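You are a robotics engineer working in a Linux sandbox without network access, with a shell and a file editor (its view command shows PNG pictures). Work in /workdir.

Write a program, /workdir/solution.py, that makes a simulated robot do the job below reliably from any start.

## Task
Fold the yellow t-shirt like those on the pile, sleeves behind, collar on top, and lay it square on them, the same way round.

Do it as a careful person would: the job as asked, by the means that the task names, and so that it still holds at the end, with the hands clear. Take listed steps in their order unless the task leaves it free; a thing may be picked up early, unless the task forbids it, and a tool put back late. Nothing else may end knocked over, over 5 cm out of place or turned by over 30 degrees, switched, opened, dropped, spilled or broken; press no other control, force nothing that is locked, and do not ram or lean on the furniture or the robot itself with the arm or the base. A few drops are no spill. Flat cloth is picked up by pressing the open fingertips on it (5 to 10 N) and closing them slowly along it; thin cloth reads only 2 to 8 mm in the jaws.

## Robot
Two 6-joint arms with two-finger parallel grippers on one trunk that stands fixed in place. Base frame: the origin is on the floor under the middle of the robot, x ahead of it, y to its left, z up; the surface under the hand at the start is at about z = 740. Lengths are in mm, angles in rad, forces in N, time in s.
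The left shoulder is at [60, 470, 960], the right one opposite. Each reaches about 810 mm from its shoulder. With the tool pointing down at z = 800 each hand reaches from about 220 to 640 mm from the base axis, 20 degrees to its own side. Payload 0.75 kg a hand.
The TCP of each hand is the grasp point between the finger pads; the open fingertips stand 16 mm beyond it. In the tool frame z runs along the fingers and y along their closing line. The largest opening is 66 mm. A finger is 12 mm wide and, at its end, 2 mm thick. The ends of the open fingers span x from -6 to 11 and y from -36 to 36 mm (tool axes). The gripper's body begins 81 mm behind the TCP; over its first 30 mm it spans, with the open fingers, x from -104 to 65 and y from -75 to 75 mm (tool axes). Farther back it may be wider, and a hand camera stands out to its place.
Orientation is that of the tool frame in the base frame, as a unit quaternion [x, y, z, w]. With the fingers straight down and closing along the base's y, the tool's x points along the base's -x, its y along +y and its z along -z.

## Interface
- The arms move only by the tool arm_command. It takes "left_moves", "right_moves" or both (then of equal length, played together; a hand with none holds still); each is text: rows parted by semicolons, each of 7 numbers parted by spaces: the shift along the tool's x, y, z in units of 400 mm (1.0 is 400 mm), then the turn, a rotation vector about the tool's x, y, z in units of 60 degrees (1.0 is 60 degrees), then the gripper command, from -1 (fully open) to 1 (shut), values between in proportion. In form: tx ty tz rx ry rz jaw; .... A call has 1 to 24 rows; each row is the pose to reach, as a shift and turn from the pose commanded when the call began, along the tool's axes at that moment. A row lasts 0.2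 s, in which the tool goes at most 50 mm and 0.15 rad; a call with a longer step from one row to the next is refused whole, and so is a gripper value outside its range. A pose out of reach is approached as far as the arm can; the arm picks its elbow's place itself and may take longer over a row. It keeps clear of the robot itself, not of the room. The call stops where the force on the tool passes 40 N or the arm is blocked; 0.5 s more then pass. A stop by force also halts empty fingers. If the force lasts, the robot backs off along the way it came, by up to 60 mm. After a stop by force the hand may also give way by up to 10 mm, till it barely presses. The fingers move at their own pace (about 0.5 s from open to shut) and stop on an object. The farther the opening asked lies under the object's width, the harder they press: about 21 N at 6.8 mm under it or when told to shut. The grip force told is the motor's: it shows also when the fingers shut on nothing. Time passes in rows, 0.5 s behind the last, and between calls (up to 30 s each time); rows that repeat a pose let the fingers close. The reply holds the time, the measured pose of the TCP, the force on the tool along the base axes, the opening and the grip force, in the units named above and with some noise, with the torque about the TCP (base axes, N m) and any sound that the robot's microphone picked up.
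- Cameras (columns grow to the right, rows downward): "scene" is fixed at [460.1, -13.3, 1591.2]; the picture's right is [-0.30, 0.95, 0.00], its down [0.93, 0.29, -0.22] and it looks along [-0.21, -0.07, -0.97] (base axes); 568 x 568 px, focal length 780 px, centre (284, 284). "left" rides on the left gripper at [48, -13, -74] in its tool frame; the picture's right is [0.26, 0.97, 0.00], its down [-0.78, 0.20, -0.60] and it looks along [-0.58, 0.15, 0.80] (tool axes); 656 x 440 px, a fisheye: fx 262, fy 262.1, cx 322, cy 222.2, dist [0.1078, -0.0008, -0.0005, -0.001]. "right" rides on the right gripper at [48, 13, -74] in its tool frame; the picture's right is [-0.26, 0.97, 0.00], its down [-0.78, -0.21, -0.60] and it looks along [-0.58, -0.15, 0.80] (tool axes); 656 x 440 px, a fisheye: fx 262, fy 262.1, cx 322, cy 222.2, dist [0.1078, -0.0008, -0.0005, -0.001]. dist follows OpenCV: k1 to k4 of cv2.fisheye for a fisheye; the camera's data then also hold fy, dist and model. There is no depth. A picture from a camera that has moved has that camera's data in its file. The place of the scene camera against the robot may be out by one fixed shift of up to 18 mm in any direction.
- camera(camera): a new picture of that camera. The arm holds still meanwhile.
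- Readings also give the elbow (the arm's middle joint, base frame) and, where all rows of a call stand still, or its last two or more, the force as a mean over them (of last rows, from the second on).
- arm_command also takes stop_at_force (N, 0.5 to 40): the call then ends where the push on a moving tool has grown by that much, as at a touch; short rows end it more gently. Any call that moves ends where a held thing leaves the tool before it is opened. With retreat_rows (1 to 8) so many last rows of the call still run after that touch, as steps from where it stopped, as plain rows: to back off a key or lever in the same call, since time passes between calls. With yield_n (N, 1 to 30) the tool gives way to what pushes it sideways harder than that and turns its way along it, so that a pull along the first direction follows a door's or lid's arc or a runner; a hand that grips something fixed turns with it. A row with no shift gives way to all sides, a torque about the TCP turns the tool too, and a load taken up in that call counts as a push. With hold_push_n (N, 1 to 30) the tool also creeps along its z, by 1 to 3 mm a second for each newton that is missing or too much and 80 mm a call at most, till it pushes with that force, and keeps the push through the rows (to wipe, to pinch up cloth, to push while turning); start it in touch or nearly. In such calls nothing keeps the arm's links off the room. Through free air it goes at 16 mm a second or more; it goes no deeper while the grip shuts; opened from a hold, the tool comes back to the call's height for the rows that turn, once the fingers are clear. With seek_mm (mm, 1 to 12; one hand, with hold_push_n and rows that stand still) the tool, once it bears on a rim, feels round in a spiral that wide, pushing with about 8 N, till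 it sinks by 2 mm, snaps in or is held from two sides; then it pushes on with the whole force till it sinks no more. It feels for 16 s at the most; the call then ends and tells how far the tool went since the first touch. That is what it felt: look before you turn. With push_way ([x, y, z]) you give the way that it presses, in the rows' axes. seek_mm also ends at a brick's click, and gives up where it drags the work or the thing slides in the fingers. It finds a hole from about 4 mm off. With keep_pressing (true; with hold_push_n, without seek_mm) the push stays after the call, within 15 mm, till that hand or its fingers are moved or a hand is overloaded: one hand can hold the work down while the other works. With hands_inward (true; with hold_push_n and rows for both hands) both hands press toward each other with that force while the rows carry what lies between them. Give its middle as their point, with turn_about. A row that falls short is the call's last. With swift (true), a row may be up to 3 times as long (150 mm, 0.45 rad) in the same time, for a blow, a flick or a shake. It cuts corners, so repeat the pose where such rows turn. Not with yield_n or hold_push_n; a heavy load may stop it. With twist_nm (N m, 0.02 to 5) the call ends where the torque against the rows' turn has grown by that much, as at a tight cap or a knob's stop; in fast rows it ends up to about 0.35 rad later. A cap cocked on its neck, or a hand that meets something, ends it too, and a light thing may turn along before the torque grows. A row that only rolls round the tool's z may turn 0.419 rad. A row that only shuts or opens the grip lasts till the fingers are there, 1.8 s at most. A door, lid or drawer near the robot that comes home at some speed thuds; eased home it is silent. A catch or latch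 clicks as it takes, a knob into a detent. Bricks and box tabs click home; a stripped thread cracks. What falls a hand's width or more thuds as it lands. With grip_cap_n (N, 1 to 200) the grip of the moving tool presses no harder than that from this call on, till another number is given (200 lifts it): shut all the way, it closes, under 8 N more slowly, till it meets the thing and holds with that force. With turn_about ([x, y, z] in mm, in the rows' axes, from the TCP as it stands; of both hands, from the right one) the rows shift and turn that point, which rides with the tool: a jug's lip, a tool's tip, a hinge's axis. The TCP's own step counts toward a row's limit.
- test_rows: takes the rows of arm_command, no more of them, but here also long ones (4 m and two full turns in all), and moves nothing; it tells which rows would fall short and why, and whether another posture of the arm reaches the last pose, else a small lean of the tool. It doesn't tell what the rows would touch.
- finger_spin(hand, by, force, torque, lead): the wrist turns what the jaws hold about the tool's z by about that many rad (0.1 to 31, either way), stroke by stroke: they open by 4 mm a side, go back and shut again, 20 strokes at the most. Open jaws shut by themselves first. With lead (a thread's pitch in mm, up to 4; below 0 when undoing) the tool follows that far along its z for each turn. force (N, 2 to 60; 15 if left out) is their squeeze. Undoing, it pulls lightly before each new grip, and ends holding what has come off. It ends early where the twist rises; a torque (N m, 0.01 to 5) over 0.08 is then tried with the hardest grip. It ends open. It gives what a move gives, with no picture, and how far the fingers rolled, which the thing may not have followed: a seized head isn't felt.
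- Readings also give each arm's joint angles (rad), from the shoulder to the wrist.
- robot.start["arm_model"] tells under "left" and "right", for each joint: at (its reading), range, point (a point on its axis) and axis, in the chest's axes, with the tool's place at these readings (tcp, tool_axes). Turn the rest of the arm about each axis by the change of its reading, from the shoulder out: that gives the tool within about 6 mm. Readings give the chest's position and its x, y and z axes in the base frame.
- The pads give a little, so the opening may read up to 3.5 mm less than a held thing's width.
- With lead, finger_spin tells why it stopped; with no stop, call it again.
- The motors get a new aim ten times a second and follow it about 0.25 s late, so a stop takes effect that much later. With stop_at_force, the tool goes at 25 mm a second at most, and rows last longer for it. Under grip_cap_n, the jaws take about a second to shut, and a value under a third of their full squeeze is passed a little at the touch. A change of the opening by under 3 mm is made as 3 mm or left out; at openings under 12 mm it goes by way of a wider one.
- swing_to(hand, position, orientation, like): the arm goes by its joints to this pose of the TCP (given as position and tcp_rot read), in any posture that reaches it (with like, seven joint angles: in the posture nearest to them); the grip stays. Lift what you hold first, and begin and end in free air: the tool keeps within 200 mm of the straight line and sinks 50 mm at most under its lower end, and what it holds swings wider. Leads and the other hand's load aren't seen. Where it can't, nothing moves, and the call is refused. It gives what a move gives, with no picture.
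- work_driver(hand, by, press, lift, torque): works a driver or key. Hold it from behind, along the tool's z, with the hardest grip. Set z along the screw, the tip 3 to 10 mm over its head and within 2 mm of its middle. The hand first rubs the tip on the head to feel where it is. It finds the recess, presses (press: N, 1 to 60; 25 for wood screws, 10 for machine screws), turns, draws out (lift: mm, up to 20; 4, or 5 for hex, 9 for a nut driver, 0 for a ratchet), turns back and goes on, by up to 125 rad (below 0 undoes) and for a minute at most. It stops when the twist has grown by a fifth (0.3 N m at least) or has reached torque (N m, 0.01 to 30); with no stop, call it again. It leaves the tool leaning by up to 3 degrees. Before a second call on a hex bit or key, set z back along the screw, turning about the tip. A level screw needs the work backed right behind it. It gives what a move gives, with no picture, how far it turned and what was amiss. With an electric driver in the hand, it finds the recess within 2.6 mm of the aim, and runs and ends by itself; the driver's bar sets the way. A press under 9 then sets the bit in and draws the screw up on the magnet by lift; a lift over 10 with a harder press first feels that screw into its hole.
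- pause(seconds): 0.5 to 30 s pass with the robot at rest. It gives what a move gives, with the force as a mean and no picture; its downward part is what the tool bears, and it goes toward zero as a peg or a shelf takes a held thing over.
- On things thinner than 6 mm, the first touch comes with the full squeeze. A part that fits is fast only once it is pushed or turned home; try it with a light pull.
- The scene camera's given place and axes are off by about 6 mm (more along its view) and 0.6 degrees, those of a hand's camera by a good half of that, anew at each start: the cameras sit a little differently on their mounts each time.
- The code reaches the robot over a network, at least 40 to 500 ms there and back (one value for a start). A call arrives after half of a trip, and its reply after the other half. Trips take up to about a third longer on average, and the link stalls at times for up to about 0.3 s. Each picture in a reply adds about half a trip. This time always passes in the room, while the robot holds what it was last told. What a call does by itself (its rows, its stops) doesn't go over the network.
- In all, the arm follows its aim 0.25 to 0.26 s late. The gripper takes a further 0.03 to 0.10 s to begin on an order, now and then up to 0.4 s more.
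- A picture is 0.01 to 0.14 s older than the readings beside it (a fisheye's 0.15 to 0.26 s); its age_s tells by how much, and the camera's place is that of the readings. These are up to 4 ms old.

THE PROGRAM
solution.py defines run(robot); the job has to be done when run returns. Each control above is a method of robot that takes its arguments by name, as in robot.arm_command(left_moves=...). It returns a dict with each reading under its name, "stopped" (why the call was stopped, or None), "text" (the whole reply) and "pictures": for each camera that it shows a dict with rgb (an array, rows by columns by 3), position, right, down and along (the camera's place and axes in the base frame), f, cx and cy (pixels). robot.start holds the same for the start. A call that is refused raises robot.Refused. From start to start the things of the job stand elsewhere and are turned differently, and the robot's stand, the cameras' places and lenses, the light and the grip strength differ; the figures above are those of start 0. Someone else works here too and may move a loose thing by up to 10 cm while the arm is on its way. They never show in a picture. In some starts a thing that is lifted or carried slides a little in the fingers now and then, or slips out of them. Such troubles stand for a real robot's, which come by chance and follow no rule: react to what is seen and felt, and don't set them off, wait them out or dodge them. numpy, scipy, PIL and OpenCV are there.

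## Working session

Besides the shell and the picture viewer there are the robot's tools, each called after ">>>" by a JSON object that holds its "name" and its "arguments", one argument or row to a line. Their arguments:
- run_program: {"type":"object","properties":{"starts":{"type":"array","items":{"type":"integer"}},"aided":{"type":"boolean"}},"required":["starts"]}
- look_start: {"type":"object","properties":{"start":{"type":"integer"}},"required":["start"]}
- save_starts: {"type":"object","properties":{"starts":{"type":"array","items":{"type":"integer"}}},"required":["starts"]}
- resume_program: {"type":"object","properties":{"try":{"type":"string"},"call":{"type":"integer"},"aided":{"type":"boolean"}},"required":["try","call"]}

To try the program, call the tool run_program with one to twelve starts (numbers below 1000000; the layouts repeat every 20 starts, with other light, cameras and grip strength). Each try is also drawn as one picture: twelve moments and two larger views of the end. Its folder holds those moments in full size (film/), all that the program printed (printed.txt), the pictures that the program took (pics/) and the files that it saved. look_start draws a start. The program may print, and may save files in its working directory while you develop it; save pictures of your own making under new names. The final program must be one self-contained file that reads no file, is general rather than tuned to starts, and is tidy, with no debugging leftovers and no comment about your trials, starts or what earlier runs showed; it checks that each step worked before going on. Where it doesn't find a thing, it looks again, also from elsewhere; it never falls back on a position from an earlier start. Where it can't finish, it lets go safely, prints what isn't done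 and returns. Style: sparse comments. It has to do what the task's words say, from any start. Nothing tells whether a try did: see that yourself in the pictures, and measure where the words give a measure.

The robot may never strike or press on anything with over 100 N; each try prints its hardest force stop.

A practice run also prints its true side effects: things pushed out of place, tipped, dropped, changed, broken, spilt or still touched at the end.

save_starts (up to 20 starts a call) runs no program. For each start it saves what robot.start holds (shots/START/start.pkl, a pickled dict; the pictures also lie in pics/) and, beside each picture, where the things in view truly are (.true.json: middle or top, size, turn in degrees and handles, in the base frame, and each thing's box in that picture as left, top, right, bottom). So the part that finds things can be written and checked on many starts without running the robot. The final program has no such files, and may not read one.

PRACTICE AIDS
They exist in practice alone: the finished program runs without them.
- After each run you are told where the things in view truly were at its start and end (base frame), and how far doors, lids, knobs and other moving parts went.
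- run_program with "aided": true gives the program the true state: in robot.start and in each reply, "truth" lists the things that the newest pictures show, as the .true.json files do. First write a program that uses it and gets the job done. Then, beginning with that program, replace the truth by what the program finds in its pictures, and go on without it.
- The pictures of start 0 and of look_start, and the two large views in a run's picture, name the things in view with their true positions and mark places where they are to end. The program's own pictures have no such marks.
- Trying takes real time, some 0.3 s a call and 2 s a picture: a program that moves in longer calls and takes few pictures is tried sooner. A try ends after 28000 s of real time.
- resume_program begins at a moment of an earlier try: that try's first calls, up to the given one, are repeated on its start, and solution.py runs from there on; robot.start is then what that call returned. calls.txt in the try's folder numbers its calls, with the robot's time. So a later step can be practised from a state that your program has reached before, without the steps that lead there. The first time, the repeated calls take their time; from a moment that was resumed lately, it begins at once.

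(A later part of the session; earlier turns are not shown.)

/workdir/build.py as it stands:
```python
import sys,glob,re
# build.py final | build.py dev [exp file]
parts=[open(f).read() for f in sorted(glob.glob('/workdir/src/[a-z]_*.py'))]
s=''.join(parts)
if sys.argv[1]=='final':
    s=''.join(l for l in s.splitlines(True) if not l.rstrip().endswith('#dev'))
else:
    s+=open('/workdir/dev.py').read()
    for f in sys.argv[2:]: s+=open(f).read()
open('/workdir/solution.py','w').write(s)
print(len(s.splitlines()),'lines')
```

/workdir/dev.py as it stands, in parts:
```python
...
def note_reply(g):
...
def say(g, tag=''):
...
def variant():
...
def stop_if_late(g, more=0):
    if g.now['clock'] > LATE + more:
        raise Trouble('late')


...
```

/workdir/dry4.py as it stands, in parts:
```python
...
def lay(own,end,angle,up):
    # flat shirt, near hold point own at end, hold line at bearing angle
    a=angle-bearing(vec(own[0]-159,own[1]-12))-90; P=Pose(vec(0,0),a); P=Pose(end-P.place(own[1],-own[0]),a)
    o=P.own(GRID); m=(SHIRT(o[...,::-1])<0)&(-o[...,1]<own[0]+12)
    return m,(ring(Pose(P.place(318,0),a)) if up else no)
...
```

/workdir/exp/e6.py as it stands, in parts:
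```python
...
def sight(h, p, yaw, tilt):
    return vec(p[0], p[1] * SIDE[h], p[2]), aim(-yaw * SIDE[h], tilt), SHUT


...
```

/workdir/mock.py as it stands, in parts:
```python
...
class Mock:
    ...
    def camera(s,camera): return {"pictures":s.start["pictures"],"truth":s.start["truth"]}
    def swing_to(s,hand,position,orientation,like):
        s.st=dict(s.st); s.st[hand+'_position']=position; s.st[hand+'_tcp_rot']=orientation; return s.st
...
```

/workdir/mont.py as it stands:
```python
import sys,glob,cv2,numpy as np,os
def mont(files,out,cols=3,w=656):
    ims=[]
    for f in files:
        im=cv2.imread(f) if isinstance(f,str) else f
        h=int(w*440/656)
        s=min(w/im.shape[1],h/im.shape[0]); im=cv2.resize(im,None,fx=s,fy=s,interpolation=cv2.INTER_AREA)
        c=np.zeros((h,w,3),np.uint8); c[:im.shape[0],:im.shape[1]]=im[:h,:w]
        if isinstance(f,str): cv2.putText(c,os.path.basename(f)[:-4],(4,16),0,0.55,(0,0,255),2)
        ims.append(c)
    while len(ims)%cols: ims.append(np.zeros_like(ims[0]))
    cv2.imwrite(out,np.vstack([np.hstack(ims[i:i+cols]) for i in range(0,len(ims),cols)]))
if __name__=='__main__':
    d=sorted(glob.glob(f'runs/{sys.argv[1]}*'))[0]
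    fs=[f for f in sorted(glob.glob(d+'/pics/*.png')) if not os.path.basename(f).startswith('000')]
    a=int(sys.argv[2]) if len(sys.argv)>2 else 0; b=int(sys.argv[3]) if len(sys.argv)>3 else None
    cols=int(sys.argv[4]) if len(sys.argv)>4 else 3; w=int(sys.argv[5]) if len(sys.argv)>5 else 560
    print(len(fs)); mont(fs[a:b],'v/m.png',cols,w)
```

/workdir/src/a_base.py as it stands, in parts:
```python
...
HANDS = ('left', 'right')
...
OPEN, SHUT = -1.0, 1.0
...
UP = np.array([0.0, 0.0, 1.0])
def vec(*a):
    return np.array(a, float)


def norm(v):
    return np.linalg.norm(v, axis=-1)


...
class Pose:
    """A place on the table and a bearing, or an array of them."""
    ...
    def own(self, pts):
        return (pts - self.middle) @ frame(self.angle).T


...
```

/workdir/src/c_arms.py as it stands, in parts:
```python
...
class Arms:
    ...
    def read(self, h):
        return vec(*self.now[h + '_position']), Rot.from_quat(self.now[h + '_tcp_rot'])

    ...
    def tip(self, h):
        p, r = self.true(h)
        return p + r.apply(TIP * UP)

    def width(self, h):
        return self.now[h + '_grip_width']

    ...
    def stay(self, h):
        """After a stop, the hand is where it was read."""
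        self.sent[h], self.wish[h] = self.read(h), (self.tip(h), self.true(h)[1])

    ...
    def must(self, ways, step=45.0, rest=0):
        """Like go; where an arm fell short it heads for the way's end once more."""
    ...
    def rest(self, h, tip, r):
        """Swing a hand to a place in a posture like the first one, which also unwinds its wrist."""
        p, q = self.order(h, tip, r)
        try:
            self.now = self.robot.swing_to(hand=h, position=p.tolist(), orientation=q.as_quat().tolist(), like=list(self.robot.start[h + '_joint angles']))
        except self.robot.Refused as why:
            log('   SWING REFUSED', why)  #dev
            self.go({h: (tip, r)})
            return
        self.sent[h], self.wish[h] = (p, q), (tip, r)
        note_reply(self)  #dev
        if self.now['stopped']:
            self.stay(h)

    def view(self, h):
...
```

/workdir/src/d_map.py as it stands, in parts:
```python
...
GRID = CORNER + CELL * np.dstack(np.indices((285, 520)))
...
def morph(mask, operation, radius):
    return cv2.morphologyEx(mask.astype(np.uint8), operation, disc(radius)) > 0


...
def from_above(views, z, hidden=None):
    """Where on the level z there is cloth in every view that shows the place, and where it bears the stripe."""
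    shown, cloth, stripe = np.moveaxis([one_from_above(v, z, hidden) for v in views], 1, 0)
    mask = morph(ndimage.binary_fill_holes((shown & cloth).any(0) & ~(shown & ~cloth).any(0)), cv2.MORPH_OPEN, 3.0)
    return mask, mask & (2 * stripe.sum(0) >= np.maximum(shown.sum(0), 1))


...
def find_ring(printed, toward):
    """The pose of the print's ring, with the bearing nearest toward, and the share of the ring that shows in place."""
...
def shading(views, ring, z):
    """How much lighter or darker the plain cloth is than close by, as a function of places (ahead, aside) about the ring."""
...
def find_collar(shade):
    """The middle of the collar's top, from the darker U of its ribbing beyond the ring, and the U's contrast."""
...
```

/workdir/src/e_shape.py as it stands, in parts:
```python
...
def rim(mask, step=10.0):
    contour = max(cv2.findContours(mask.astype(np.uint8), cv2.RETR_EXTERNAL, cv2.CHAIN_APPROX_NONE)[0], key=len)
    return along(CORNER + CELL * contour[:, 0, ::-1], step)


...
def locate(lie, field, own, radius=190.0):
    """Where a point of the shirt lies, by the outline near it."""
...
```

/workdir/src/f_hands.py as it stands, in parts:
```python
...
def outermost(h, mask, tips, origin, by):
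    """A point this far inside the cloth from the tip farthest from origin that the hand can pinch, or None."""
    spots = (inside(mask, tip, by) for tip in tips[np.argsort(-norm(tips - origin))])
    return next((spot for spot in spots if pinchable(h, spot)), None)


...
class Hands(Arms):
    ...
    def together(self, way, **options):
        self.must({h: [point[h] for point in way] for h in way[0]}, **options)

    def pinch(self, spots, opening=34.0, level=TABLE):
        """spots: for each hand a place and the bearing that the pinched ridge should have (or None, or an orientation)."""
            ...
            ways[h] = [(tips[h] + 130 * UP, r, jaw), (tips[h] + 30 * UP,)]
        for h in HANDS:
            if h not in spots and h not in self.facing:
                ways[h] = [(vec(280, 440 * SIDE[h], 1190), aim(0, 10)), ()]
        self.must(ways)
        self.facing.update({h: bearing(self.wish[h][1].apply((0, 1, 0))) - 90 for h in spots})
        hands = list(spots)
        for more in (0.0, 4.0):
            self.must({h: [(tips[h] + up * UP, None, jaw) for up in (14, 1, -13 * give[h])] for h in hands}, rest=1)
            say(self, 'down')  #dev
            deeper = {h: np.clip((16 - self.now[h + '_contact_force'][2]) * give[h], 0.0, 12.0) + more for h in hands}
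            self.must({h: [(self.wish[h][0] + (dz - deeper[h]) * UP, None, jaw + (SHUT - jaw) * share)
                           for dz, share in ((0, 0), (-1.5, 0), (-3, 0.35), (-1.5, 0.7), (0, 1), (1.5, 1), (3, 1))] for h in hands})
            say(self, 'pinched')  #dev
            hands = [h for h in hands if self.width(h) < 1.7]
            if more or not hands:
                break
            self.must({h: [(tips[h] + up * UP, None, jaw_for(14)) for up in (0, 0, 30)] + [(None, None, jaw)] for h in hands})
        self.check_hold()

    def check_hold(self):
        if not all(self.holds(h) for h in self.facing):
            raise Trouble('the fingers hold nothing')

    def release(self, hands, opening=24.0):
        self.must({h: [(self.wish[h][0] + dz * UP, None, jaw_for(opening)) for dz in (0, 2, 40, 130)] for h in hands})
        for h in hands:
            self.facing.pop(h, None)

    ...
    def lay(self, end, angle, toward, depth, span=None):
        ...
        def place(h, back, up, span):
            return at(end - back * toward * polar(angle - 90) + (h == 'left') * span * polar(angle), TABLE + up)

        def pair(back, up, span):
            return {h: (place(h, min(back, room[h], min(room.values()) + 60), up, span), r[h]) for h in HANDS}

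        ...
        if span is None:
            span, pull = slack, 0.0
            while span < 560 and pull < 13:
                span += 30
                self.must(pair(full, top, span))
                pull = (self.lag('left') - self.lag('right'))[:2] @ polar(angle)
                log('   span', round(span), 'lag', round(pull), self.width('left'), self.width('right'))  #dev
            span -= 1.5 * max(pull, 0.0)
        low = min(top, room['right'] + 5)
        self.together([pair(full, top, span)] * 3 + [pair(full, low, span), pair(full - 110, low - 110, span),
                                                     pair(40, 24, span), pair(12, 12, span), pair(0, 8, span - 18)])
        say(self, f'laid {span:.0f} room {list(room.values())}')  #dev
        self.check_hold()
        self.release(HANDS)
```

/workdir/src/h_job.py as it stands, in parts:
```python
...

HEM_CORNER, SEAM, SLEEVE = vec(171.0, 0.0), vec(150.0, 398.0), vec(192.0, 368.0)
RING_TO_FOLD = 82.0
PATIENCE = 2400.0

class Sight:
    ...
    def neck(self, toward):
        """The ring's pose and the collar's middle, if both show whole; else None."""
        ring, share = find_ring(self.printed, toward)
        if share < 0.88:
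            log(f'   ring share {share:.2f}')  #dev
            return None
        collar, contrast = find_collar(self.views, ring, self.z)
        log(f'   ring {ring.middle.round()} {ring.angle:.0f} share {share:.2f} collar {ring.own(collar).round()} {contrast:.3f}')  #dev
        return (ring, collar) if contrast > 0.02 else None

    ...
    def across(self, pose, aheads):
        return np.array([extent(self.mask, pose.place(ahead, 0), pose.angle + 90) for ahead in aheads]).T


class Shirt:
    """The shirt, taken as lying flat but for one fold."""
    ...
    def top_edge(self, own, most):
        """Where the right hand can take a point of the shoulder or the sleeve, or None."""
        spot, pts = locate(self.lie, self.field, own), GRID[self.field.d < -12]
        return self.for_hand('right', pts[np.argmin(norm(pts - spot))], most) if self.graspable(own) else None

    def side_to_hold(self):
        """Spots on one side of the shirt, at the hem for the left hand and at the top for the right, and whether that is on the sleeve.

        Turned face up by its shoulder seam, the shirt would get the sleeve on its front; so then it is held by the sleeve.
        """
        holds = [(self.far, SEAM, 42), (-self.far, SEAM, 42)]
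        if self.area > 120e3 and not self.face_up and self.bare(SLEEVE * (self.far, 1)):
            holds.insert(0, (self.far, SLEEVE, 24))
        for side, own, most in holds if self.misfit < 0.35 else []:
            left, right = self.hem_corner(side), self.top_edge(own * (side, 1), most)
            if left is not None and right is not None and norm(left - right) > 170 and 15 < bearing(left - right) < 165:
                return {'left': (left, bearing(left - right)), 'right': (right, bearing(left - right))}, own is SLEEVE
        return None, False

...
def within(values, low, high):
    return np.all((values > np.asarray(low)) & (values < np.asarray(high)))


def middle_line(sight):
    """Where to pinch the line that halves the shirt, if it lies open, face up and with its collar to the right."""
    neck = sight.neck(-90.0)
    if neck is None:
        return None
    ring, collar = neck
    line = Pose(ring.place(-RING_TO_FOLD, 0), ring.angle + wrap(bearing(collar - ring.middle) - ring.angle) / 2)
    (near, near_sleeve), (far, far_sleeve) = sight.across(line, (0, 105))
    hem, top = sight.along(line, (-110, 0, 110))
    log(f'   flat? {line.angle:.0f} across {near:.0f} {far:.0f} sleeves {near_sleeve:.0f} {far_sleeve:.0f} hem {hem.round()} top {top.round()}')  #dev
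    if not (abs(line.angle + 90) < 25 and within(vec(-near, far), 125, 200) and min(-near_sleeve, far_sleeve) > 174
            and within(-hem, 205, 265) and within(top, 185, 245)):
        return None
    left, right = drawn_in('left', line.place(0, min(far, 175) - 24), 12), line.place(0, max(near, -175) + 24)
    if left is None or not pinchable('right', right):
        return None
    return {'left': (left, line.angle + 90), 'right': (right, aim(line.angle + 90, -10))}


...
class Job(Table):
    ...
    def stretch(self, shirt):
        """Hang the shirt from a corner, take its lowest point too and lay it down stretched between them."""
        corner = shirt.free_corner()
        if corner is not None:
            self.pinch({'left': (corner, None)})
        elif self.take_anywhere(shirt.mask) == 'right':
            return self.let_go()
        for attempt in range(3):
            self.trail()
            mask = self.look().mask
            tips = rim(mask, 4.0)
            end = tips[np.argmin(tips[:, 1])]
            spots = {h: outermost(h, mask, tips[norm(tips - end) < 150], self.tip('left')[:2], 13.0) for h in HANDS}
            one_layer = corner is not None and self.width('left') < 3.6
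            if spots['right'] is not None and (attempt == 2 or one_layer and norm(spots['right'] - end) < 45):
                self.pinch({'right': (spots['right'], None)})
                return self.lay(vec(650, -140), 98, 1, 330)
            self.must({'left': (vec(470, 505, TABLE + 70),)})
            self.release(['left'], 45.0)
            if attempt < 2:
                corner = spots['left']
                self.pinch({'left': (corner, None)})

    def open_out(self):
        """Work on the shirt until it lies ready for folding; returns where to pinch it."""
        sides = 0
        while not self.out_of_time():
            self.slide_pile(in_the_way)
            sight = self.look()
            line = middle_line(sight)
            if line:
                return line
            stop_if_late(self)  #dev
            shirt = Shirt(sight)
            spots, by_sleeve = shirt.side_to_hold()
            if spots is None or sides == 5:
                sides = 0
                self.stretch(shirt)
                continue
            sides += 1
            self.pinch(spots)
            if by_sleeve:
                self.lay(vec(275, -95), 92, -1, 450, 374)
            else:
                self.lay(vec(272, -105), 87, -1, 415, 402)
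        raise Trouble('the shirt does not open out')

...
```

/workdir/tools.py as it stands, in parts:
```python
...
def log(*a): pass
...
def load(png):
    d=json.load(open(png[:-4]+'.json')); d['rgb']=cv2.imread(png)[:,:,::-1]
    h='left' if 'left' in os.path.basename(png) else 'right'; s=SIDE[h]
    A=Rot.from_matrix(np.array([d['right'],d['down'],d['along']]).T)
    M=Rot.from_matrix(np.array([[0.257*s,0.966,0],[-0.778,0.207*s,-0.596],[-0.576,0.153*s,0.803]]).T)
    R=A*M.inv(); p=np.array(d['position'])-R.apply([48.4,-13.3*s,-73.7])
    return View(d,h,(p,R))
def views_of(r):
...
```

View /workdir/v/m.png

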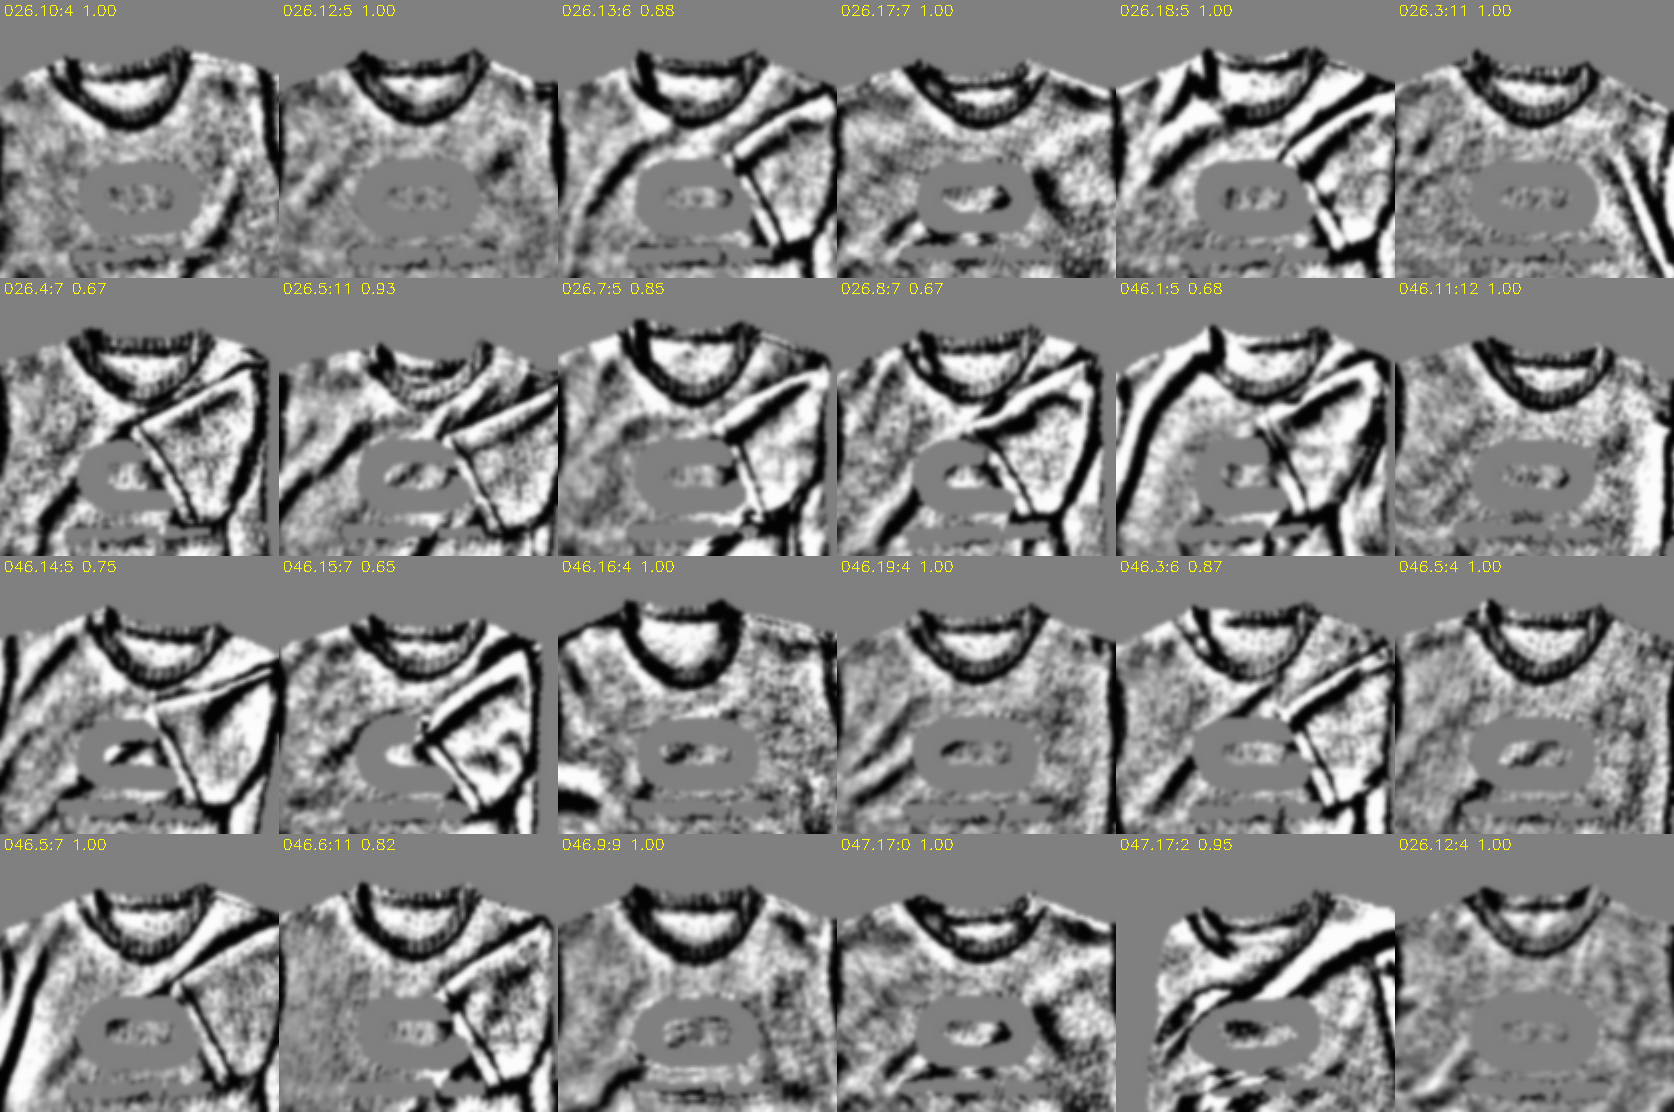

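```bash
cd /workdir && python - <<'E'
from tools import *
import recs
R=pickle.load(open('v/shade.pkl','rb'))
def rough(S,side):
    a,u=np.meshgrid(np.arange(20,90,2),np.arange(68,112,2)*side,indexing='ij'); v=S[198-a,139-u]
    return ndimage.gaussian_filter(v,1.2).std()
for a,sh,S in R: print(a,'%.2f near %.3f far %.3f'%(sh,rough(S,-1),rough(S,1)))
for st in (1,3,5,14,11,15,16):
    d=f'runs/046_start{st}'; Rr=recs.load(d); laid=[float(l[1:].split()[0]) for l in open(d+'/log.txt') if '] laid [' in l]
    i=min(i for i,r in enumerate(Rr) if r['clock']>laid[-1]); out=[]
    for r,z in ((Rr[i-1],748),(Rr[i],813)):
        vs=views_of(r); m,p=from_above(vs,z); 
        if z<800: p&=morph(r['mask'],cv2.MORPH_DILATE,40)
        ring,share=find_ring(p,-45); sh=shading(vs,ring,z)
        for lo,hi in ((68,112),(55,80)):
            P=np.dstack(np.meshgrid(np.arange(20,90,2),-np.arange(lo,hi,2),indexing='ij')); out.append(ndimage.gaussian_filter(sh(P),1.2).std())
    print(st,np.round(out,3))
E
```

```text
026.10:4 1.00 near 0.013 far 0.011
026.12:5 1.00 near 0.020 far 0.010
026.13:6 0.88 near 0.025 far 0.021
026.17:7 1.00 near 0.018 far 0.015
026.18:5 1.00 near 0.028 far 0.032
026.3:11 1.00 near 0.021 far 0.012
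026.4:7 0.67 near 0.025 far 0.013
026.5:11 0.93 near 0.024 far 0.021
026.7:5 0.85 near 0.030 far 0.015
026.8:7 0.67 near 0.026 far 0.014
046.1:5 0.68 near 0.030 far 0.032
046.11:12 1.00 near 0.020 far 0.011
046.14:5 0.75 near 0.034 far 0.021
046.15:7 0.65 near 0.028 far 0.011
046.16:4 1.00 near 0.014 far 0.011
046.19:4 1.00 near 0.012 far 0.015
046.3:6 0.87 near 0.028 far 0.008
046.5:4 1.00 near 0.012 far 0.011
046.5:7 1.00 near 0.018 far 0.025
046.6:11 0.82 near 0.024 far 0.007
046.9:9 1.00 near 0.018 far 0.009
047.17:0 1.00 near 0.020 far 0.015
047.17:2 0.95 near 0.032 far 0.016
026.12:4 1.00 near 0.009 far 0.009
1 [0.029 0.028 0.022 0.037]
3 [0.023 0.026 0.012 0.02 ]
5 [0.015 0.017 0.028 0.024]
14 [0.022 0.018 0.018 0.027]
11 [0.02  0.026 0.018 0.018]
15 [0.018 0.022 0.034 0.032]
16 [0.016 0.014 0.037 0.039]
```

```bash
cd /workdir && python - <<'E'
from tools import *
R=pickle.load(open('v/shade.pkl','rb'))
top='026.13:6 026.18:5 026.4:7 026.5:11 026.7:5 026.8:7 046.1:5 046.14:5 046.15:7 046.3:6 046.5:7 046.6:11'.split()
def edge(S,side):
    a,s,u=np.meshgrid(np.arange(40,112,2.),np.arange(0.2,0.95,0.1),np.arange(-32,33,4.),indexing='ij')
    v=ndimage.map_coordinates(S,[198-(a+s*u),139-side*(85+u)],order=1).mean(2)
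    return np.abs(v[5:]-v[:-5]).max()
for a,sh,S in sorted(R,key=lambda r:edge(r[2],-1)): print(a,'TOP' if a in top else '   ','%.2f near %.3f far %.3f'%(sh,edge(S,-1),edge(S,1)))
E
```

```text
026.12:4     1.00 near 0.007 far 0.012
046.5:4     1.00 near 0.012 far 0.011
026.3:11     1.00 near 0.014 far 0.010
026.10:4     1.00 near 0.015 far 0.033
046.19:4     1.00 near 0.017 far 0.009
026.12:5     1.00 near 0.019 far 0.014
046.9:9     1.00 near 0.020 far 0.015
046.11:12     1.00 near 0.022 far 0.013
046.16:4     1.00 near 0.023 far 0.017
047.17:0     1.00 near 0.033 far 0.024
026.17:7     1.00 near 0.033 far 0.021
026.4:7 TOP 0.67 near 0.058 far 0.014
046.14:5 TOP 0.75 near 0.060 far 0.009
046.15:7 TOP 0.65 near 0.066 far 0.016
046.1:5 TOP 0.68 near 0.069 far 0.009
046.3:6 TOP 0.87 near 0.072 far 0.012
026.8:7 TOP 0.67 near 0.073 far 0.014
026.7:5 TOP 0.85 near 0.073 far 0.013
026.13:6 TOP 0.88 near 0.081 far 0.016
046.6:11 TOP 0.82 near 0.082 far 0.017
047.17:2     0.95 near 0.082 far 0.015
046.5:7 TOP 1.00 near 0.085 far 0.007
026.5:11 TOP 0.93 near 0.087 far 0.018
026.18:5 TOP 1.00 near 0.093 far 0.017
```

```bash
cd /workdir && python - <<'E'
p='src/c_arms.py'; s=open(p).read()
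s=s.replace('''        self.sent[h], self.wish[h] = (p, q), (tip, r)
        note_reply(self)  #dev
        if self.now['stopped']:
            self.stay(h)
''','''        log('   SWING', self.now['text'][-300:].replace('\\n', ' | '))  #dev
        self.stay(h)
''').replace('"""After a stop, the hand is where it was read."""','"""After a stop or a swing, the next rows count from where the hand was read."""')
open(p,'w').write(s)

p='src/d_map.py'; s=open(p).read()
s+='''

def sleeve_on_front(shade):
    """Whether the edge of a sleeve runs from the right shoulder down toward the ring."""
    ahead, slope, u = np.meshgrid(np.arange(40.0, 112, 2), np.arange(0.2, 0.95, 0.1), np.arange(-32.0, 33, 4), indexing='ij')
    lines = shade(np.stack([ahead + slope * u, -85 - u], -1)).mean(2)
    log(f'   edge {np.abs(lines[5:] - lines[:-5]).max():.3f}')  #dev
    return np.abs(lines[5:] - lines[:-5]).max() > 0.045
'''
open(p,'w').write(s)

p='src/f_hands.py'; s=open(p).read()
s=s.replace("for up in (14, 1, -13 * give[h])]","for up in (16, 5, -4 * give[h], -8 * give[h], -11 * give[h])]").replace("* give[h], 0.0, 12.0) + more","* give[h], 0.0, 14.0) + more")
s=s.replace('''            self.must({h: [(self.wish[h][0] + (dz - deeper[h]) * UP, None, jaw + (SHUT - jaw) * share)
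                           for dz, share in ((0, 0), (-1.5, 0),''','''            self.must({h: [(self.wish[h][0] + (dz - deeper[h]) * UP, None, jaw + (SHUT - jaw) * share)
                           for dz, share in ((deeper[h] / 2, 0), (0, 0), (-1.5, 0),''')
a=s.index('        low = min(top')
s=s[:a]+'''        low = min(top, room['right'] + 5)
        down = [pair(full, top, span)] * 3 + [pair(full - 12, low, span), pair(full - 110, low - 110, span)]
        # A flap that stays up in the first hanging is left lying by the second lift.
        first = down + [pair(100, 85, span)] * 2 + down[:2:-1] if toward < 0 else []
        self.together(first + down + [pair(40, 24, span), pair(12, 12, span), pair(0, 8, span - 18)])
        say(self, f'laid {span:.0f} room {list(room.values())}')  #dev
        self.check_hold()
        self.release(HANDS)
'''
s=s.replace("pair(full - 12, low, span)","pair(full, low, span)")
open(p,'w').write(s)

p='src/h_job.py'; s=open(p).read()
s=s.replace("vec(192.0, 368.0)","vec(208.0, 357.0)")
s=s.replace('''        """The ring's pose and the collar's middle, if both show whole; else None."""''','''        """The ring's pose, the collar's middle and the shading about them, if both show whole; else None."""''')
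s=s.replace('''        collar, contrast = find_collar(self.views, ring, self.z)
        log(f'   ring {ring.middle.round()} {ring.angle:.0f} share {share:.2f} collar {ring.own(collar).round()} {contrast:.3f}')  #dev
        return (ring, collar) if contrast > 0.02 else None''','''        shade = shading(self.views, ring, self.z)
        collar, contrast = find_collar(shade)
        log(f'   ring {ring.middle.round()} {ring.angle:.0f} share {share:.2f} collar {collar.round()} {contrast:.3f}')  #dev
        sleeve_on_front(shade)  #dev
        return (ring, ring.place(*collar), shade) if contrast > 0.02 else None''')
s=s.replace("locate(self.lie, self.field, own), GRID","locate(self.lie, self.field, own, 190.0 if abs(own[0]) < 171 else 110.0), GRID")
s=s.replace('''    def side_to_hold(self):
        """Spots on one side of the shirt, at the hem for the left hand and at the top for the right, and whether that is on the sleeve.
''','''    def side_to_hold(self, near_first):
        """Spots on one side of the shirt, at the hem for the left hand and at the top for the right, and whether that is on the sleeve.
''')
s=s.replace("holds = [(self.far, SEAM, 42), (-self.far, SEAM, 42)]","holds = [(self.far, SEAM, 42), (-self.far, SEAM, 42)][::-1 if near_first else 1]")
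s=s.replace("(self.far, SLEEVE, 24)","(self.far, SLEEVE, 30)")
a=s.index('def middle_line('); b=s.index("    line = Pose(ring.place(-RING_TO_FOLD")
s=s[:a]+'''def clear_front(sight):
    """The ring and the collar of a shirt that lies face up, its collar to the right and no sleeve on its front; else None."""
    neck = sight.neck(-90.0)
    return neck[:2] if neck and (sight.across(neck[0], [22])[0] < -174 or not sleeve_on_front(neck[2])) else None


def middle_line(sight, ring, collar):
    """Where to pinch the line that halves the shirt, if it lies open."""
'''+s[b:]
s=s.replace("within(vec(-near, far), 125, 200) and min(-near_sleeve, far_sleeve) > 174\n            and within","within(vec(-near, far), 125, 200) and near_sleeve < -125 and far_sleeve > 160\n            and within")
a=s.index("            tips = rim(mask, 4.0)"); b=s.index("                self.pinch({'right': (spots['right'], None)})")
s=s[:a]+'''            hand, tips = self.tip('left')[:2], rim(mask, 4.0)
            tips = tips[tips[:, 1] < tips[:, 1].min() + 120]
            spots = {h: outermost(h, mask, tips, hand, 13.0) for h in HANDS}
            one_layer = corner is not None and self.width('left') < 3.6
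            log('   trail', round(norm(tips - hand).max()), spots, one_layer)  #dev
            if spots['right'] is not None and (attempt == 2 or one_layer and norm(spots['right'] - hand) > norm(tips - hand).max() - 50):
'''+s[b:]
a=s.index("            line = middle_line(sight)\n"); b=s.index("            if spots is None or sides")
s=s[:a]+'''            front = clear_front(sight)
            line = front and middle_line(sight, *front)
            if line:
                return line
            stop_if_late(self)  #dev
            shirt, again = Shirt(sight), bool(front) and not again
            spots, by_sleeve = shirt.side_to_hold(again)
'''+s[b:]
s=s.replace("        sides = 0\n        while","        sides, again = 0, False\n        while")
s=s.replace("self.lay(vec(275, -95), 92, -1, 450, 374)","self.lay(*SLEEVE_LAY)")
s=s.replace("RING_TO_FOLD = 82.0\n","SLEEVE_LAY = vec(272, -90), 91, -1, 463, 360\nRING_TO_FOLD = 82.0\n")
open(p,'w').write(s)
E
sed -i "s/ns\['find_collar'\]=.*/ns['find_collar']=lambda sh:(vec(135,0),0.05); ns['shading']=lambda *a:None; ns['sleeve_on_front']=lambda s,n=[1,1,0,0,0,0,0,0,0,0,0,0,0,0,0,0,0]:n.pop(0)/" dry4.py
sed -i "s/def swing_to(s,hand,position,orientation,like):/def swing_to(s,hand,position,orientation,like):\n        s.st['text']=''/" mock.py
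cat > exp/v1.py <<'E'


LATE = 430
VARIANT = variant() % 2
log('VARIANT', VARIANT)
if VARIANT:
    SLEEVE, SLEEVE_LAY = vec(235.0, 335.0), (vec(272, -80), 89, -1, 485, 346)
E
python build.py dev && python dry4.py && grep -v "down\|span" /tmp/mock/log.txt | sed -E 's/ d\[[^]]*\] F\[[^]]*\] w[0-9.]*//g' | cut -c1-150 | sed -n 8,45p; sed -n '/def lay/,$p' src/f_hands.py | tail -12
```

```text
1426 lines
Trouble: the shirt does not lie neatly on the pile
Done: the shirt lies folded on the pile.
490.4000000000003 175
   ring share 0.00
   lie [ 90.   1. -98. 326.  58.] misfit 2.594 up False collar -98
[33.2 7s] pinched | l [382  39 717] | r [ 280 -440 1190]
[37.8 7s] hangs | l [ 335 -100 1323] | r [ 280 -440 1190]
look 13
   trail 438 {'left': array([417.31245503,  71.66098895]), 'right': array([417.31245503,  71.66098895])} False
[56.2 7s] pinched | l [412  78 717] | r [ 280 -440 1190]
[61.0 7s] hangs | l [ 335 -100 1323] | r [ 280 -440 1190]
look 12
   trail 438 {'left': array([417.31245503,  71.66098895]), 'right': array([417.31245503,  71.66098895])} True
[76.6 7s] pinched | l [470 495 930] | r [413  65 713]
[86.4 7s] laid 575 room [345.0, 380.0] | l [572 412 748] | r [ 649 -140  748]
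look 11
   ring share 0.00
   lie [321.  57.  98. 606. 130.] misfit 0.009 up False collar -124
[100.6 8s] pinched | l [548 386 718] | r [321  95 714]
[122.4 8s] laid 402 room [465.0, 460.0] | l [292 278 748] | r [ 272 -105  748]
look 10
   ring [428. -37.] -94 share 1.00 collar [135.   0.] 0.050
   lie [ 90. 161. -94. 274.  63.] misfit 0.009 up True collar -94
[136.8 9s] pinched | l [601 259 715] | r [ 566 -133  714]
[158.0 9s] laid 402 room [465.0, 460.0] | l [292 278 748] | r [ 272 -105  748]
look 9
   ring share 0.00
   lie [ 90. 161. -94. 274.  63.] misfit 0.010 up False collar -94
[172.2 10s] pinched | l [601 259 715] | r [626 -97 712]
[194.2 10s] laid 360 room [503.0, 413.0] | l [266 252 748] | r [272 -90 748]
look 8
   ring [473. -20.] -80 share 1.00 collar [135.   0.] 0.050
   flat? -80 across -173 174 sleeves -222 264 hem [-238. -238. -239.] top [200. 220. 200.]
[208.2 10s] pinched | l [600  91 713] | r [309  28 716]
[216.2 11s] halved | l [499 371 750] | r [288 159 750]
look 7
   ring [438. 194.] -45 share 1.00 collar [135.   0.] 0.050
   half? -45 back [-82. -82. -83.] front [154. 154. 154.] near [-171. -251. -251.] far [170. 251. 251.]
  pile [ 420. -480.] 10
   plan [[1.0, -0.82, 0.34, 297.85]] 33
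  pile [ 435. -181.] -53
                self.must(pair(full, top, span))
                pull = (self.lag('left') - self.lag('right'))[:2] @ polar(angle)
                log('   span', round(span), 'lag', round(pull), self.width('left'), self.width('right'))  #dev
            span -= 1.5 * max(pull, 0.0)
        low = min(top, room['right'] + 5)
        down = [pair(full, top, span)] * 3 + [pair(full, low, span), pair(full - 110, low - 110, span)]
        # A flap that stays up in the first hanging is left lying by the second lift.
        first = down + [pair(100, 85, span)] * 2 + down[:2:-1] if toward < 0 else []
        self.together(first + down + [pair(40, 24, span), pair(12, 12, span), pair(0, 8, span - 18)])
        say(self, f'laid {span:.0f} room {list(room.values())}')  #dev
        self.check_hold()
        self.release(HANDS)
```

```bash
cd /workdir && rm -rf v/claim* && python build.py dev exp/v1.py
```

```text
1433 lines
```

>>> {"name": "run_program", "arguments": {
  "starts": [20,22,24,26,27,28,30,32,33,37,38,39],
  "aided": true
}}

```text
start 20: the program ran to its end; ended at 445 s after 241 calls; force stops 2, the hardest at 40 N; side effects: none; picture: runs/048_start20/film.png
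truly, at the start (base frame, mm): yellow t-shirt middle [479.0, -2.0, 775.0], its own corners (two of the hem, then the upper outer ends) [[399.0, -7.0, 742.0], [472.0, 20.0, 741.0], [508.0, -98.0, 741.0], [410.0, 63.0, 743.0]], the middle of its top edge [578.0, -42.0, 742.0], 17% lying open; folded yellow t-shirt middle [491.0, -426.0, 771.0], turned -102.0 degrees; folded yellow t-shirt middle [501.0, -429.0, 750.0], turned -105.0 degrees
truly, at the end (base frame, mm): yellow t-shirt middle [544.0, 115.0, 747.0], its own corners (two of the hem, then the upper outer ends) [[581.0, 406.0, 764.0], [403.0, 175.0, 746.0], [651.0, -136.0, 743.0], [637.0, 67.0, 748.0]], the middle of its top edge [410.0, -25.0, 742.0], 47% lying open; folded yellow t-shirt middle [491.0, -426.0, 771.0], turned -102.0 degrees
Trouble: stopped in row 1 (right hand): the held thing left the tool; the commanded pose is now the measured one
Trouble: stopped in row 6 (right hand): the force on the tool passed its limit at 40 N (the readings are from after the stop); the commanded pose is now the measured one
Trouble: stopped in row 6 (right hand): the force on the tool passed its limit at 40 N (the readings are from after the stop); the commanded pose is now the measured one
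Trouble: late
Not done: the shirt does not lie neatly folded on the pile.

start 22: the program ran to its end; ended at 453 s after 215 calls; force stops 1, the hardest at 40 N; side effects: none; picture: runs/048_start22/film.png
truly, at the start (base frame, mm): yellow t-shirt middle [393.0, -13.0, 775.0], its own corners (two of the hem, then the upper outer ends) [[313.0, -20.0, 742.0], [385.0, 9.0, 741.0], [424.0, -108.0, 741.0], [323.0, 51.0, 743.0]], the middle of its top edge [492.0, -51.0, 742.0], 17% lying open; folded yellow t-shirt middle [425.0, -337.0, 771.0], turned -100.0 degrees; folded yellow t-shirt middle [435.0, -341.0, 750.0], turned -103.0 degrees
truly, at the end (base frame, mm): yellow t-shirt middle [516.0, 153.0, 745.0], its own corners (two of the hem, then the upper outer ends) [[661.0, -125.0, 748.0], [422.0, 80.0, 752.0], [566.0, 378.0, 758.0], [327.0, 8.0, 741.0]], the middle of its top edge [381.0, 285.0, 742.0], 65% lying open; folded yellow t-shirt middle [425.0, -337.0, 771.0], turned -100.0 degrees; folded yellow t-shirt middle [435.0, -341.0, 750.0], turned -103.0 degrees
Trouble: stopped in row 5 (right hand): the force on the tool passed its limit at 40 N (the readings are from after the stop); the commanded pose is now the measured one
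Trouble: late
Not done: the shirt does not lie neatly folded on the pile.

start 24: the program ran to its end; ended at 506 s after 292 calls; force stops 1, the hardest at 40 N; side effects: none; picture: runs/048_start24/film.png
truly, at the start (base frame, mm): yellow t-shirt middle [544.0, 57.0, 775.0], its own corners (two of the hem, then the upper outer ends) [[467.0, 81.0, 742.0], [545.0, 80.0, 741.0], [535.0, -43.0, 741.0], [504.0, 142.0, 743.0]], the middle of its top edge [621.0, -17.0, 742.0], 17% lying open; folded yellow t-shirt middle [466.0, -347.0, 771.0], turned -94.0 degrees; folded yellow t-shirt middle [475.0, -347.0, 750.0], turned -96.0 degrees
truly, at the end (base frame, mm): yellow t-shirt middle [550.0, 82.0, 752.0], its own corners (two of the hem, then the upper outer ends) [[502.0, 190.0, 742.0], [568.0, 355.0, 749.0], [392.0, 110.0, 745.0], [553.0, -79.0, 748.0]], the middle of its top edge [565.0, -86.0, 760.0], 41% lying open
Trouble: the shirt does not lie neatly on the pile
Trouble: stopped in row 6 (left hand): the force on the tool passed its limit at 40 N (the readings are from after the stop); the commanded pose is now the measured one
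Trouble: late
Not done: the shirt does not lie neatly folded on the pile.

start 26: the program ran to its end; ended at 448 s after 215 calls; force stops 0; side effects: none; picture: runs/048_start26/film.png
truly, at the start (base frame, mm): yellow t-shirt middle [463.0, 68.0, 775.0], its own corners (two of the hem, then the upper outer ends) [[389.0, 100.0, 742.0], [466.0, 90.0, 741.0], [444.0, -31.0, 741.0], [431.0, 157.0, 743.0]], the middle of its top edge [532.0, -14.0, 742.0], 17% lying open; folded yellow t-shirt middle [417.0, -376.0, 771.0], turned -101.0 degrees; folded yellow t-shirt middle [427.0, -379.0, 750.0], turned -104.0 degrees
truly, at the end (base frame, mm): yellow t-shirt middle [501.0, 130.0, 745.0], its own corners (two of the hem, then the upper outer ends) [[652.0, -151.0, 749.0], [392.0, 65.0, 762.0], [574.0, 377.0, 753.0], [321.0, -12.0, 741.0]], the middle of its top edge [365.0, 260.0, 742.0], 63% lying open; folded yellow t-shirt middle [417.0, -376.0, 771.0], turned -101.0 degrees; folded yellow t-shirt middle [427.0, -379.0, 750.0], turned -104.0 degrees
Trouble: late
Not done: the shirt does not lie neatly folded on the pile.

start 27: the program ran to its end; ended at 462 s after 199 calls; force stops 0; side effects: none; picture: runs/048_start27/film.png
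truly, at the start (base frame, mm): yellow t-shirt middle [430.0, -3.0, 775.0], its own corners (two of the hem, then the upper outer ends) [[350.0, -15.0, 742.0], [421.0, 18.0, 741.0], [465.0, -96.0, 741.0], [356.0, 56.0, 743.0]], the middle of its top edge [531.0, -36.0, 742.0], 17% lying open
truly, at the end (base frame, mm): yellow t-shirt middle [426.0, 66.0, 744.0], its own corners (two of the hem, then the upper outer ends) [[701.0, -45.0, 750.0], [640.0, 243.0, 744.0], [270.0, 292.0, 742.0], [368.0, -203.0, 742.0]], the middle of its top edge [220.0, 14.0, 744.0], 92% lying open; folded yellow t-shirt middle [391.0, -498.0, 771.0], turned -81.0 degrees; folded yellow t-shirt middle [402.0, -486.0, 750.0], turned -83.0 degrees
Trouble: late
Not done: the shirt does not lie neatly folded on the pile.

start 28: the program ran to its end; ended at 472 s after 258 calls; force stops 1, the hardest at 40 N; side effects: none; picture: runs/048_start28/film.png
truly, at the start (base frame, mm): yellow t-shirt middle [528.0, 79.0, 775.0], its own corners (two of the hem, then the upper outer ends) [[450.0, 98.0, 742.0], [528.0, 103.0, 741.0], [527.0, -21.0, 741.0], [482.0, 162.0, 743.0]], the middle of its top edge [610.0, 12.0, 742.0], 17% lying open; folded yellow t-shirt middle [498.0, -317.0, 771.0], turned -96.0 degrees; folded yellow t-shirt middle [508.0, -319.0, 750.0], turned -98.0 degrees
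truly, at the end (base frame, mm): yellow t-shirt middle [550.0, 68.0, 749.0], its own corners (two of the hem, then the upper outer ends) [[458.0, 173.0, 749.0], [574.0, 334.0, 742.0], [364.0, 128.0, 752.0], [633.0, -151.0, 764.0]], the middle of its top edge [498.0, -59.0, 742.0], 51% lying open
Trouble: stopped in row 6 (right hand): the force on the tool passed its limit at 40 N (the readings are from after the stop); the commanded pose is now the measured one
Trouble: late
Not done: the shirt does not lie neatly folded on the pile.

start 30: the program ran to its end; ended at 487 s after 225 calls; force stops 0; side effects: none; picture: runs/048_start30/film.png
truly, at the start (base frame, mm): yellow t-shirt middle [401.0, -36.0, 775.0], its own corners (two of the hem, then the upper outer ends) [[323.0, -14.0, 742.0], [401.0, -13.0, 741.0], [395.0, -136.0, 741.0], [358.0, 48.0, 743.0]], the middle of its top edge [480.0, -107.0, 742.0], 17% lying open; folded yellow t-shirt middle [469.0, -354.0, 771.0], turned -71.0 degrees
truly, at the end (base frame, mm): yellow t-shirt middle [559.0, 74.0, 752.0], its own corners (two of the hem, then the upper outer ends) [[475.0, 283.0, 742.0], [512.0, 250.0, 742.0], [622.0, -82.0, 765.0], [493.0, 31.0, 741.0]], the middle of its top edge [555.0, -63.0, 766.0], 45% lying open; folded yellow t-shirt middle [469.0, -354.0, 771.0], turned -71.0 degrees; folded yellow t-shirt middle [478.0, -341.0, 750.0], turned -74.0 degrees
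Trouble: late
Not done: the shirt does not lie neatly folded on the pile.

start 32: the program ran to its end; ended at 529 s after 267 calls; force stops 0; side effects: sports pile was pushed out of place; picture: runs/048_start32/film.png
truly, at the start (base frame, mm): yellow t-shirt middle [382.0, 55.0, 775.0], its own corners (two of the hem, then the upper outer ends) [[303.0, 35.0, 742.0], [370.0, 75.0, 741.0], [426.0, -35.0, 741.0], [302.0, 106.0, 743.0]], the middle of its top edge [485.0, 32.0, 742.0], 17% lying open; folded yellow t-shirt middle [476.0, -235.0, 771.0], turned -83.0 degrees; folded yellow t-shirt middle [488.0, -225.0, 750.0], turned -86.0 degrees
truly, at the end (base frame, mm): yellow t-shirt middle [534.0, 88.0, 748.0], its own corners (two of the hem, then the upper outer ends) [[591.0, 364.0, 758.0], [362.0, 255.0, 742.0], [399.0, -86.0, 741.0], [490.0, 5.0, 741.0]], the middle of its top edge [652.0, -125.0, 753.0], 58% lying open
Trouble: an arm did not get to its place
Trouble: late
Not done: the shirt does not lie neatly folded on the pile.

start 33: the program ran to its end; ended at 478 s after 200 calls; force stops 2, the hardest at 40 N; side effects: none; picture: runs/048_start33/film.png
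truly, at the start (base frame, mm): yellow t-shirt middle [445.0, 217.0, 775.0], its own corners (two of the hem, then the upper outer ends) [[365.0, 218.0, 742.0], [440.0, 239.0, 741.0], [465.0, 119.0, 741.0], [382.0, 287.0, 743.0]], the middle of its top edge [540.0, 168.0, 742.0], 17% lying open; folded yellow t-shirt middle [425.0, -195.0, 771.0], turned -82.0 degrees; folded yellow t-shirt middle [437.0, -184.0, 750.0], turned -85.0 degrees
truly, at the end (base frame, mm): yellow t-shirt middle [420.0, 61.0, 750.0], its own corners (two of the hem, then the upper outer ends) [[526.0, 270.0, 742.0], [334.0, 258.0, 753.0], [310.0, -112.0, 755.0], [524.0, 77.0, 741.0]], the middle of its top edge [422.0, -110.0, 743.0], 64% lying open
Trouble: stopped in row 6 (right hand): the force on the tool passed its limit at 40 N (the readings are from after the stop); the commanded pose is now the measured one
Trouble: late
Not done: the shirt does not lie neatly folded on the pile.

start 37: the program ran to its end; ended at 463 s after 250 calls; force stops 0; side effects: none; picture: runs/048_start37/film.png
truly, at the start (base frame, mm): yellow t-shirt middle [498.0, -99.0, 775.0], its own corners (two of the hem, then the upper outer ends) [[424.0, -66.0, 742.0], [502.0, -76.0, 741.0], [478.0, -197.0, 741.0], [467.0, -9.0, 743.0]], the middle of its top edge [566.0, -180.0, 742.0], 17% lying open; folded yellow t-shirt middle [395.0, -525.0, 771.0], turned -110.0 degrees; folded yellow t-shirt middle [405.0, -523.0, 750.0], turned -112.0 degrees
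truly, at the end (base frame, mm): yellow t-shirt middle [516.0, 175.0, 746.0], its own corners (two of the hem, then the upper outer ends) [[675.0, -94.0, 746.0], [422.0, 100.0, 746.0], [569.0, 409.0, 753.0], [339.0, 20.0, 741.0]], the middle of its top edge [370.0, 297.0, 742.0], 61% lying open; folded yellow t-shirt middle [395.0, -525.0, 771.0], turned -110.0 degrees; folded yellow t-shirt middle [405.0, -523.0, 750.0], turned -112.0 degrees
Trouble: stopped in row 1 (right hand): the held thing left the tool; the commanded pose is now the measured one
Trouble: late
Not done: the shirt does not lie neatly folded on the pile.

start 38: the program ran to its end; ended at 442 s after 227 calls; force stops 0; side effects: none; picture: runs/048_start38/film.png
truly, at the start (base frame, mm): yellow t-shirt middle [444.0, 22.0, 775.0], its own corners (two of the hem, then the upper outer ends) [[364.0, 15.0, 742.0], [436.0, 44.0, 741.0], [475.0, -73.0, 741.0], [374.0, 86.0, 743.0]], the middle of its top edge [543.0, -16.0, 742.0], 17% lying open; folded yellow t-shirt middle [420.0, -462.0, 771.0], turned -115.0 degrees; folded yellow t-shirt middle [430.0, -457.0, 750.0], turned -118.0 degrees
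truly, at the end (base frame, mm): yellow t-shirt middle [557.0, 198.0, 749.0], its own corners (two of the hem, then the upper outer ends) [[656.0, -103.0, 751.0], [407.0, 91.0, 742.0], [583.0, 414.0, 752.0], [450.0, 138.0, 741.0]], the middle of its top edge [576.0, 382.0, 746.0], 41% lying open; folded yellow t-shirt middle [420.0, -462.0, 771.0], turned -115.0 degrees; folded yellow t-shirt middle [430.0, -457.0, 750.0], turned -118.0 degrees
Trouble: stopped in row 1 (right hand): the held thing left the tool; the commanded pose is now the measured one
Trouble: stopped in row 1 (right hand): the held thing left the tool; the commanded pose is now the measured one
Trouble: late
Not done: the shirt does not lie neatly folded on the pile.

start 39: the program ran to its end; ended at 443 s after 235 calls; force stops 0; side effects: none; picture: runs/048_start39/film.png
truly, at the start (base frame, mm): yellow t-shirt middle [456.0, 15.0, 775.0], its own corners (two of the hem, then the upper outer ends) [[377.0, 2.0, 742.0], [447.0, 36.0, 741.0], [494.0, -78.0, 741.0], [381.0, 73.0, 743.0]], the middle of its top edge [558.0, -16.0, 742.0], 17% lying open; folded yellow t-shirt middle [463.0, -389.0, 771.0], turned -76.0 degrees; folded yellow t-shirt middle [474.0, -376.0, 750.0], turned -79.0 degrees
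truly, at the end (base frame, mm): yellow t-shirt middle [502.0, 148.0, 748.0], its own corners (two of the hem, then the upper outer ends) [[421.0, 78.0, 746.0], [665.0, -109.0, 754.0], [325.0, 5.0, 741.0], [551.0, 399.0, 751.0]], the middle of its top edge [363.0, 257.0, 745.0], 60% lying open; folded yellow t-shirt middle [463.0, -389.0, 771.0], turned -76.0 degrees; folded yellow t-shirt middle [474.0, -376.0, 750.0], turned -79.0 degrees
Trouble: stopped in row 1 (right hand): the held thing left the tool; the commanded pose is now the measured one
Trouble: late
Not done: the shirt does not lie neatly folded on the pile.
```

```bash
cd /workdir && python recs.py 048 20,22,26,27 all 10 0.95
```

```text
59
```

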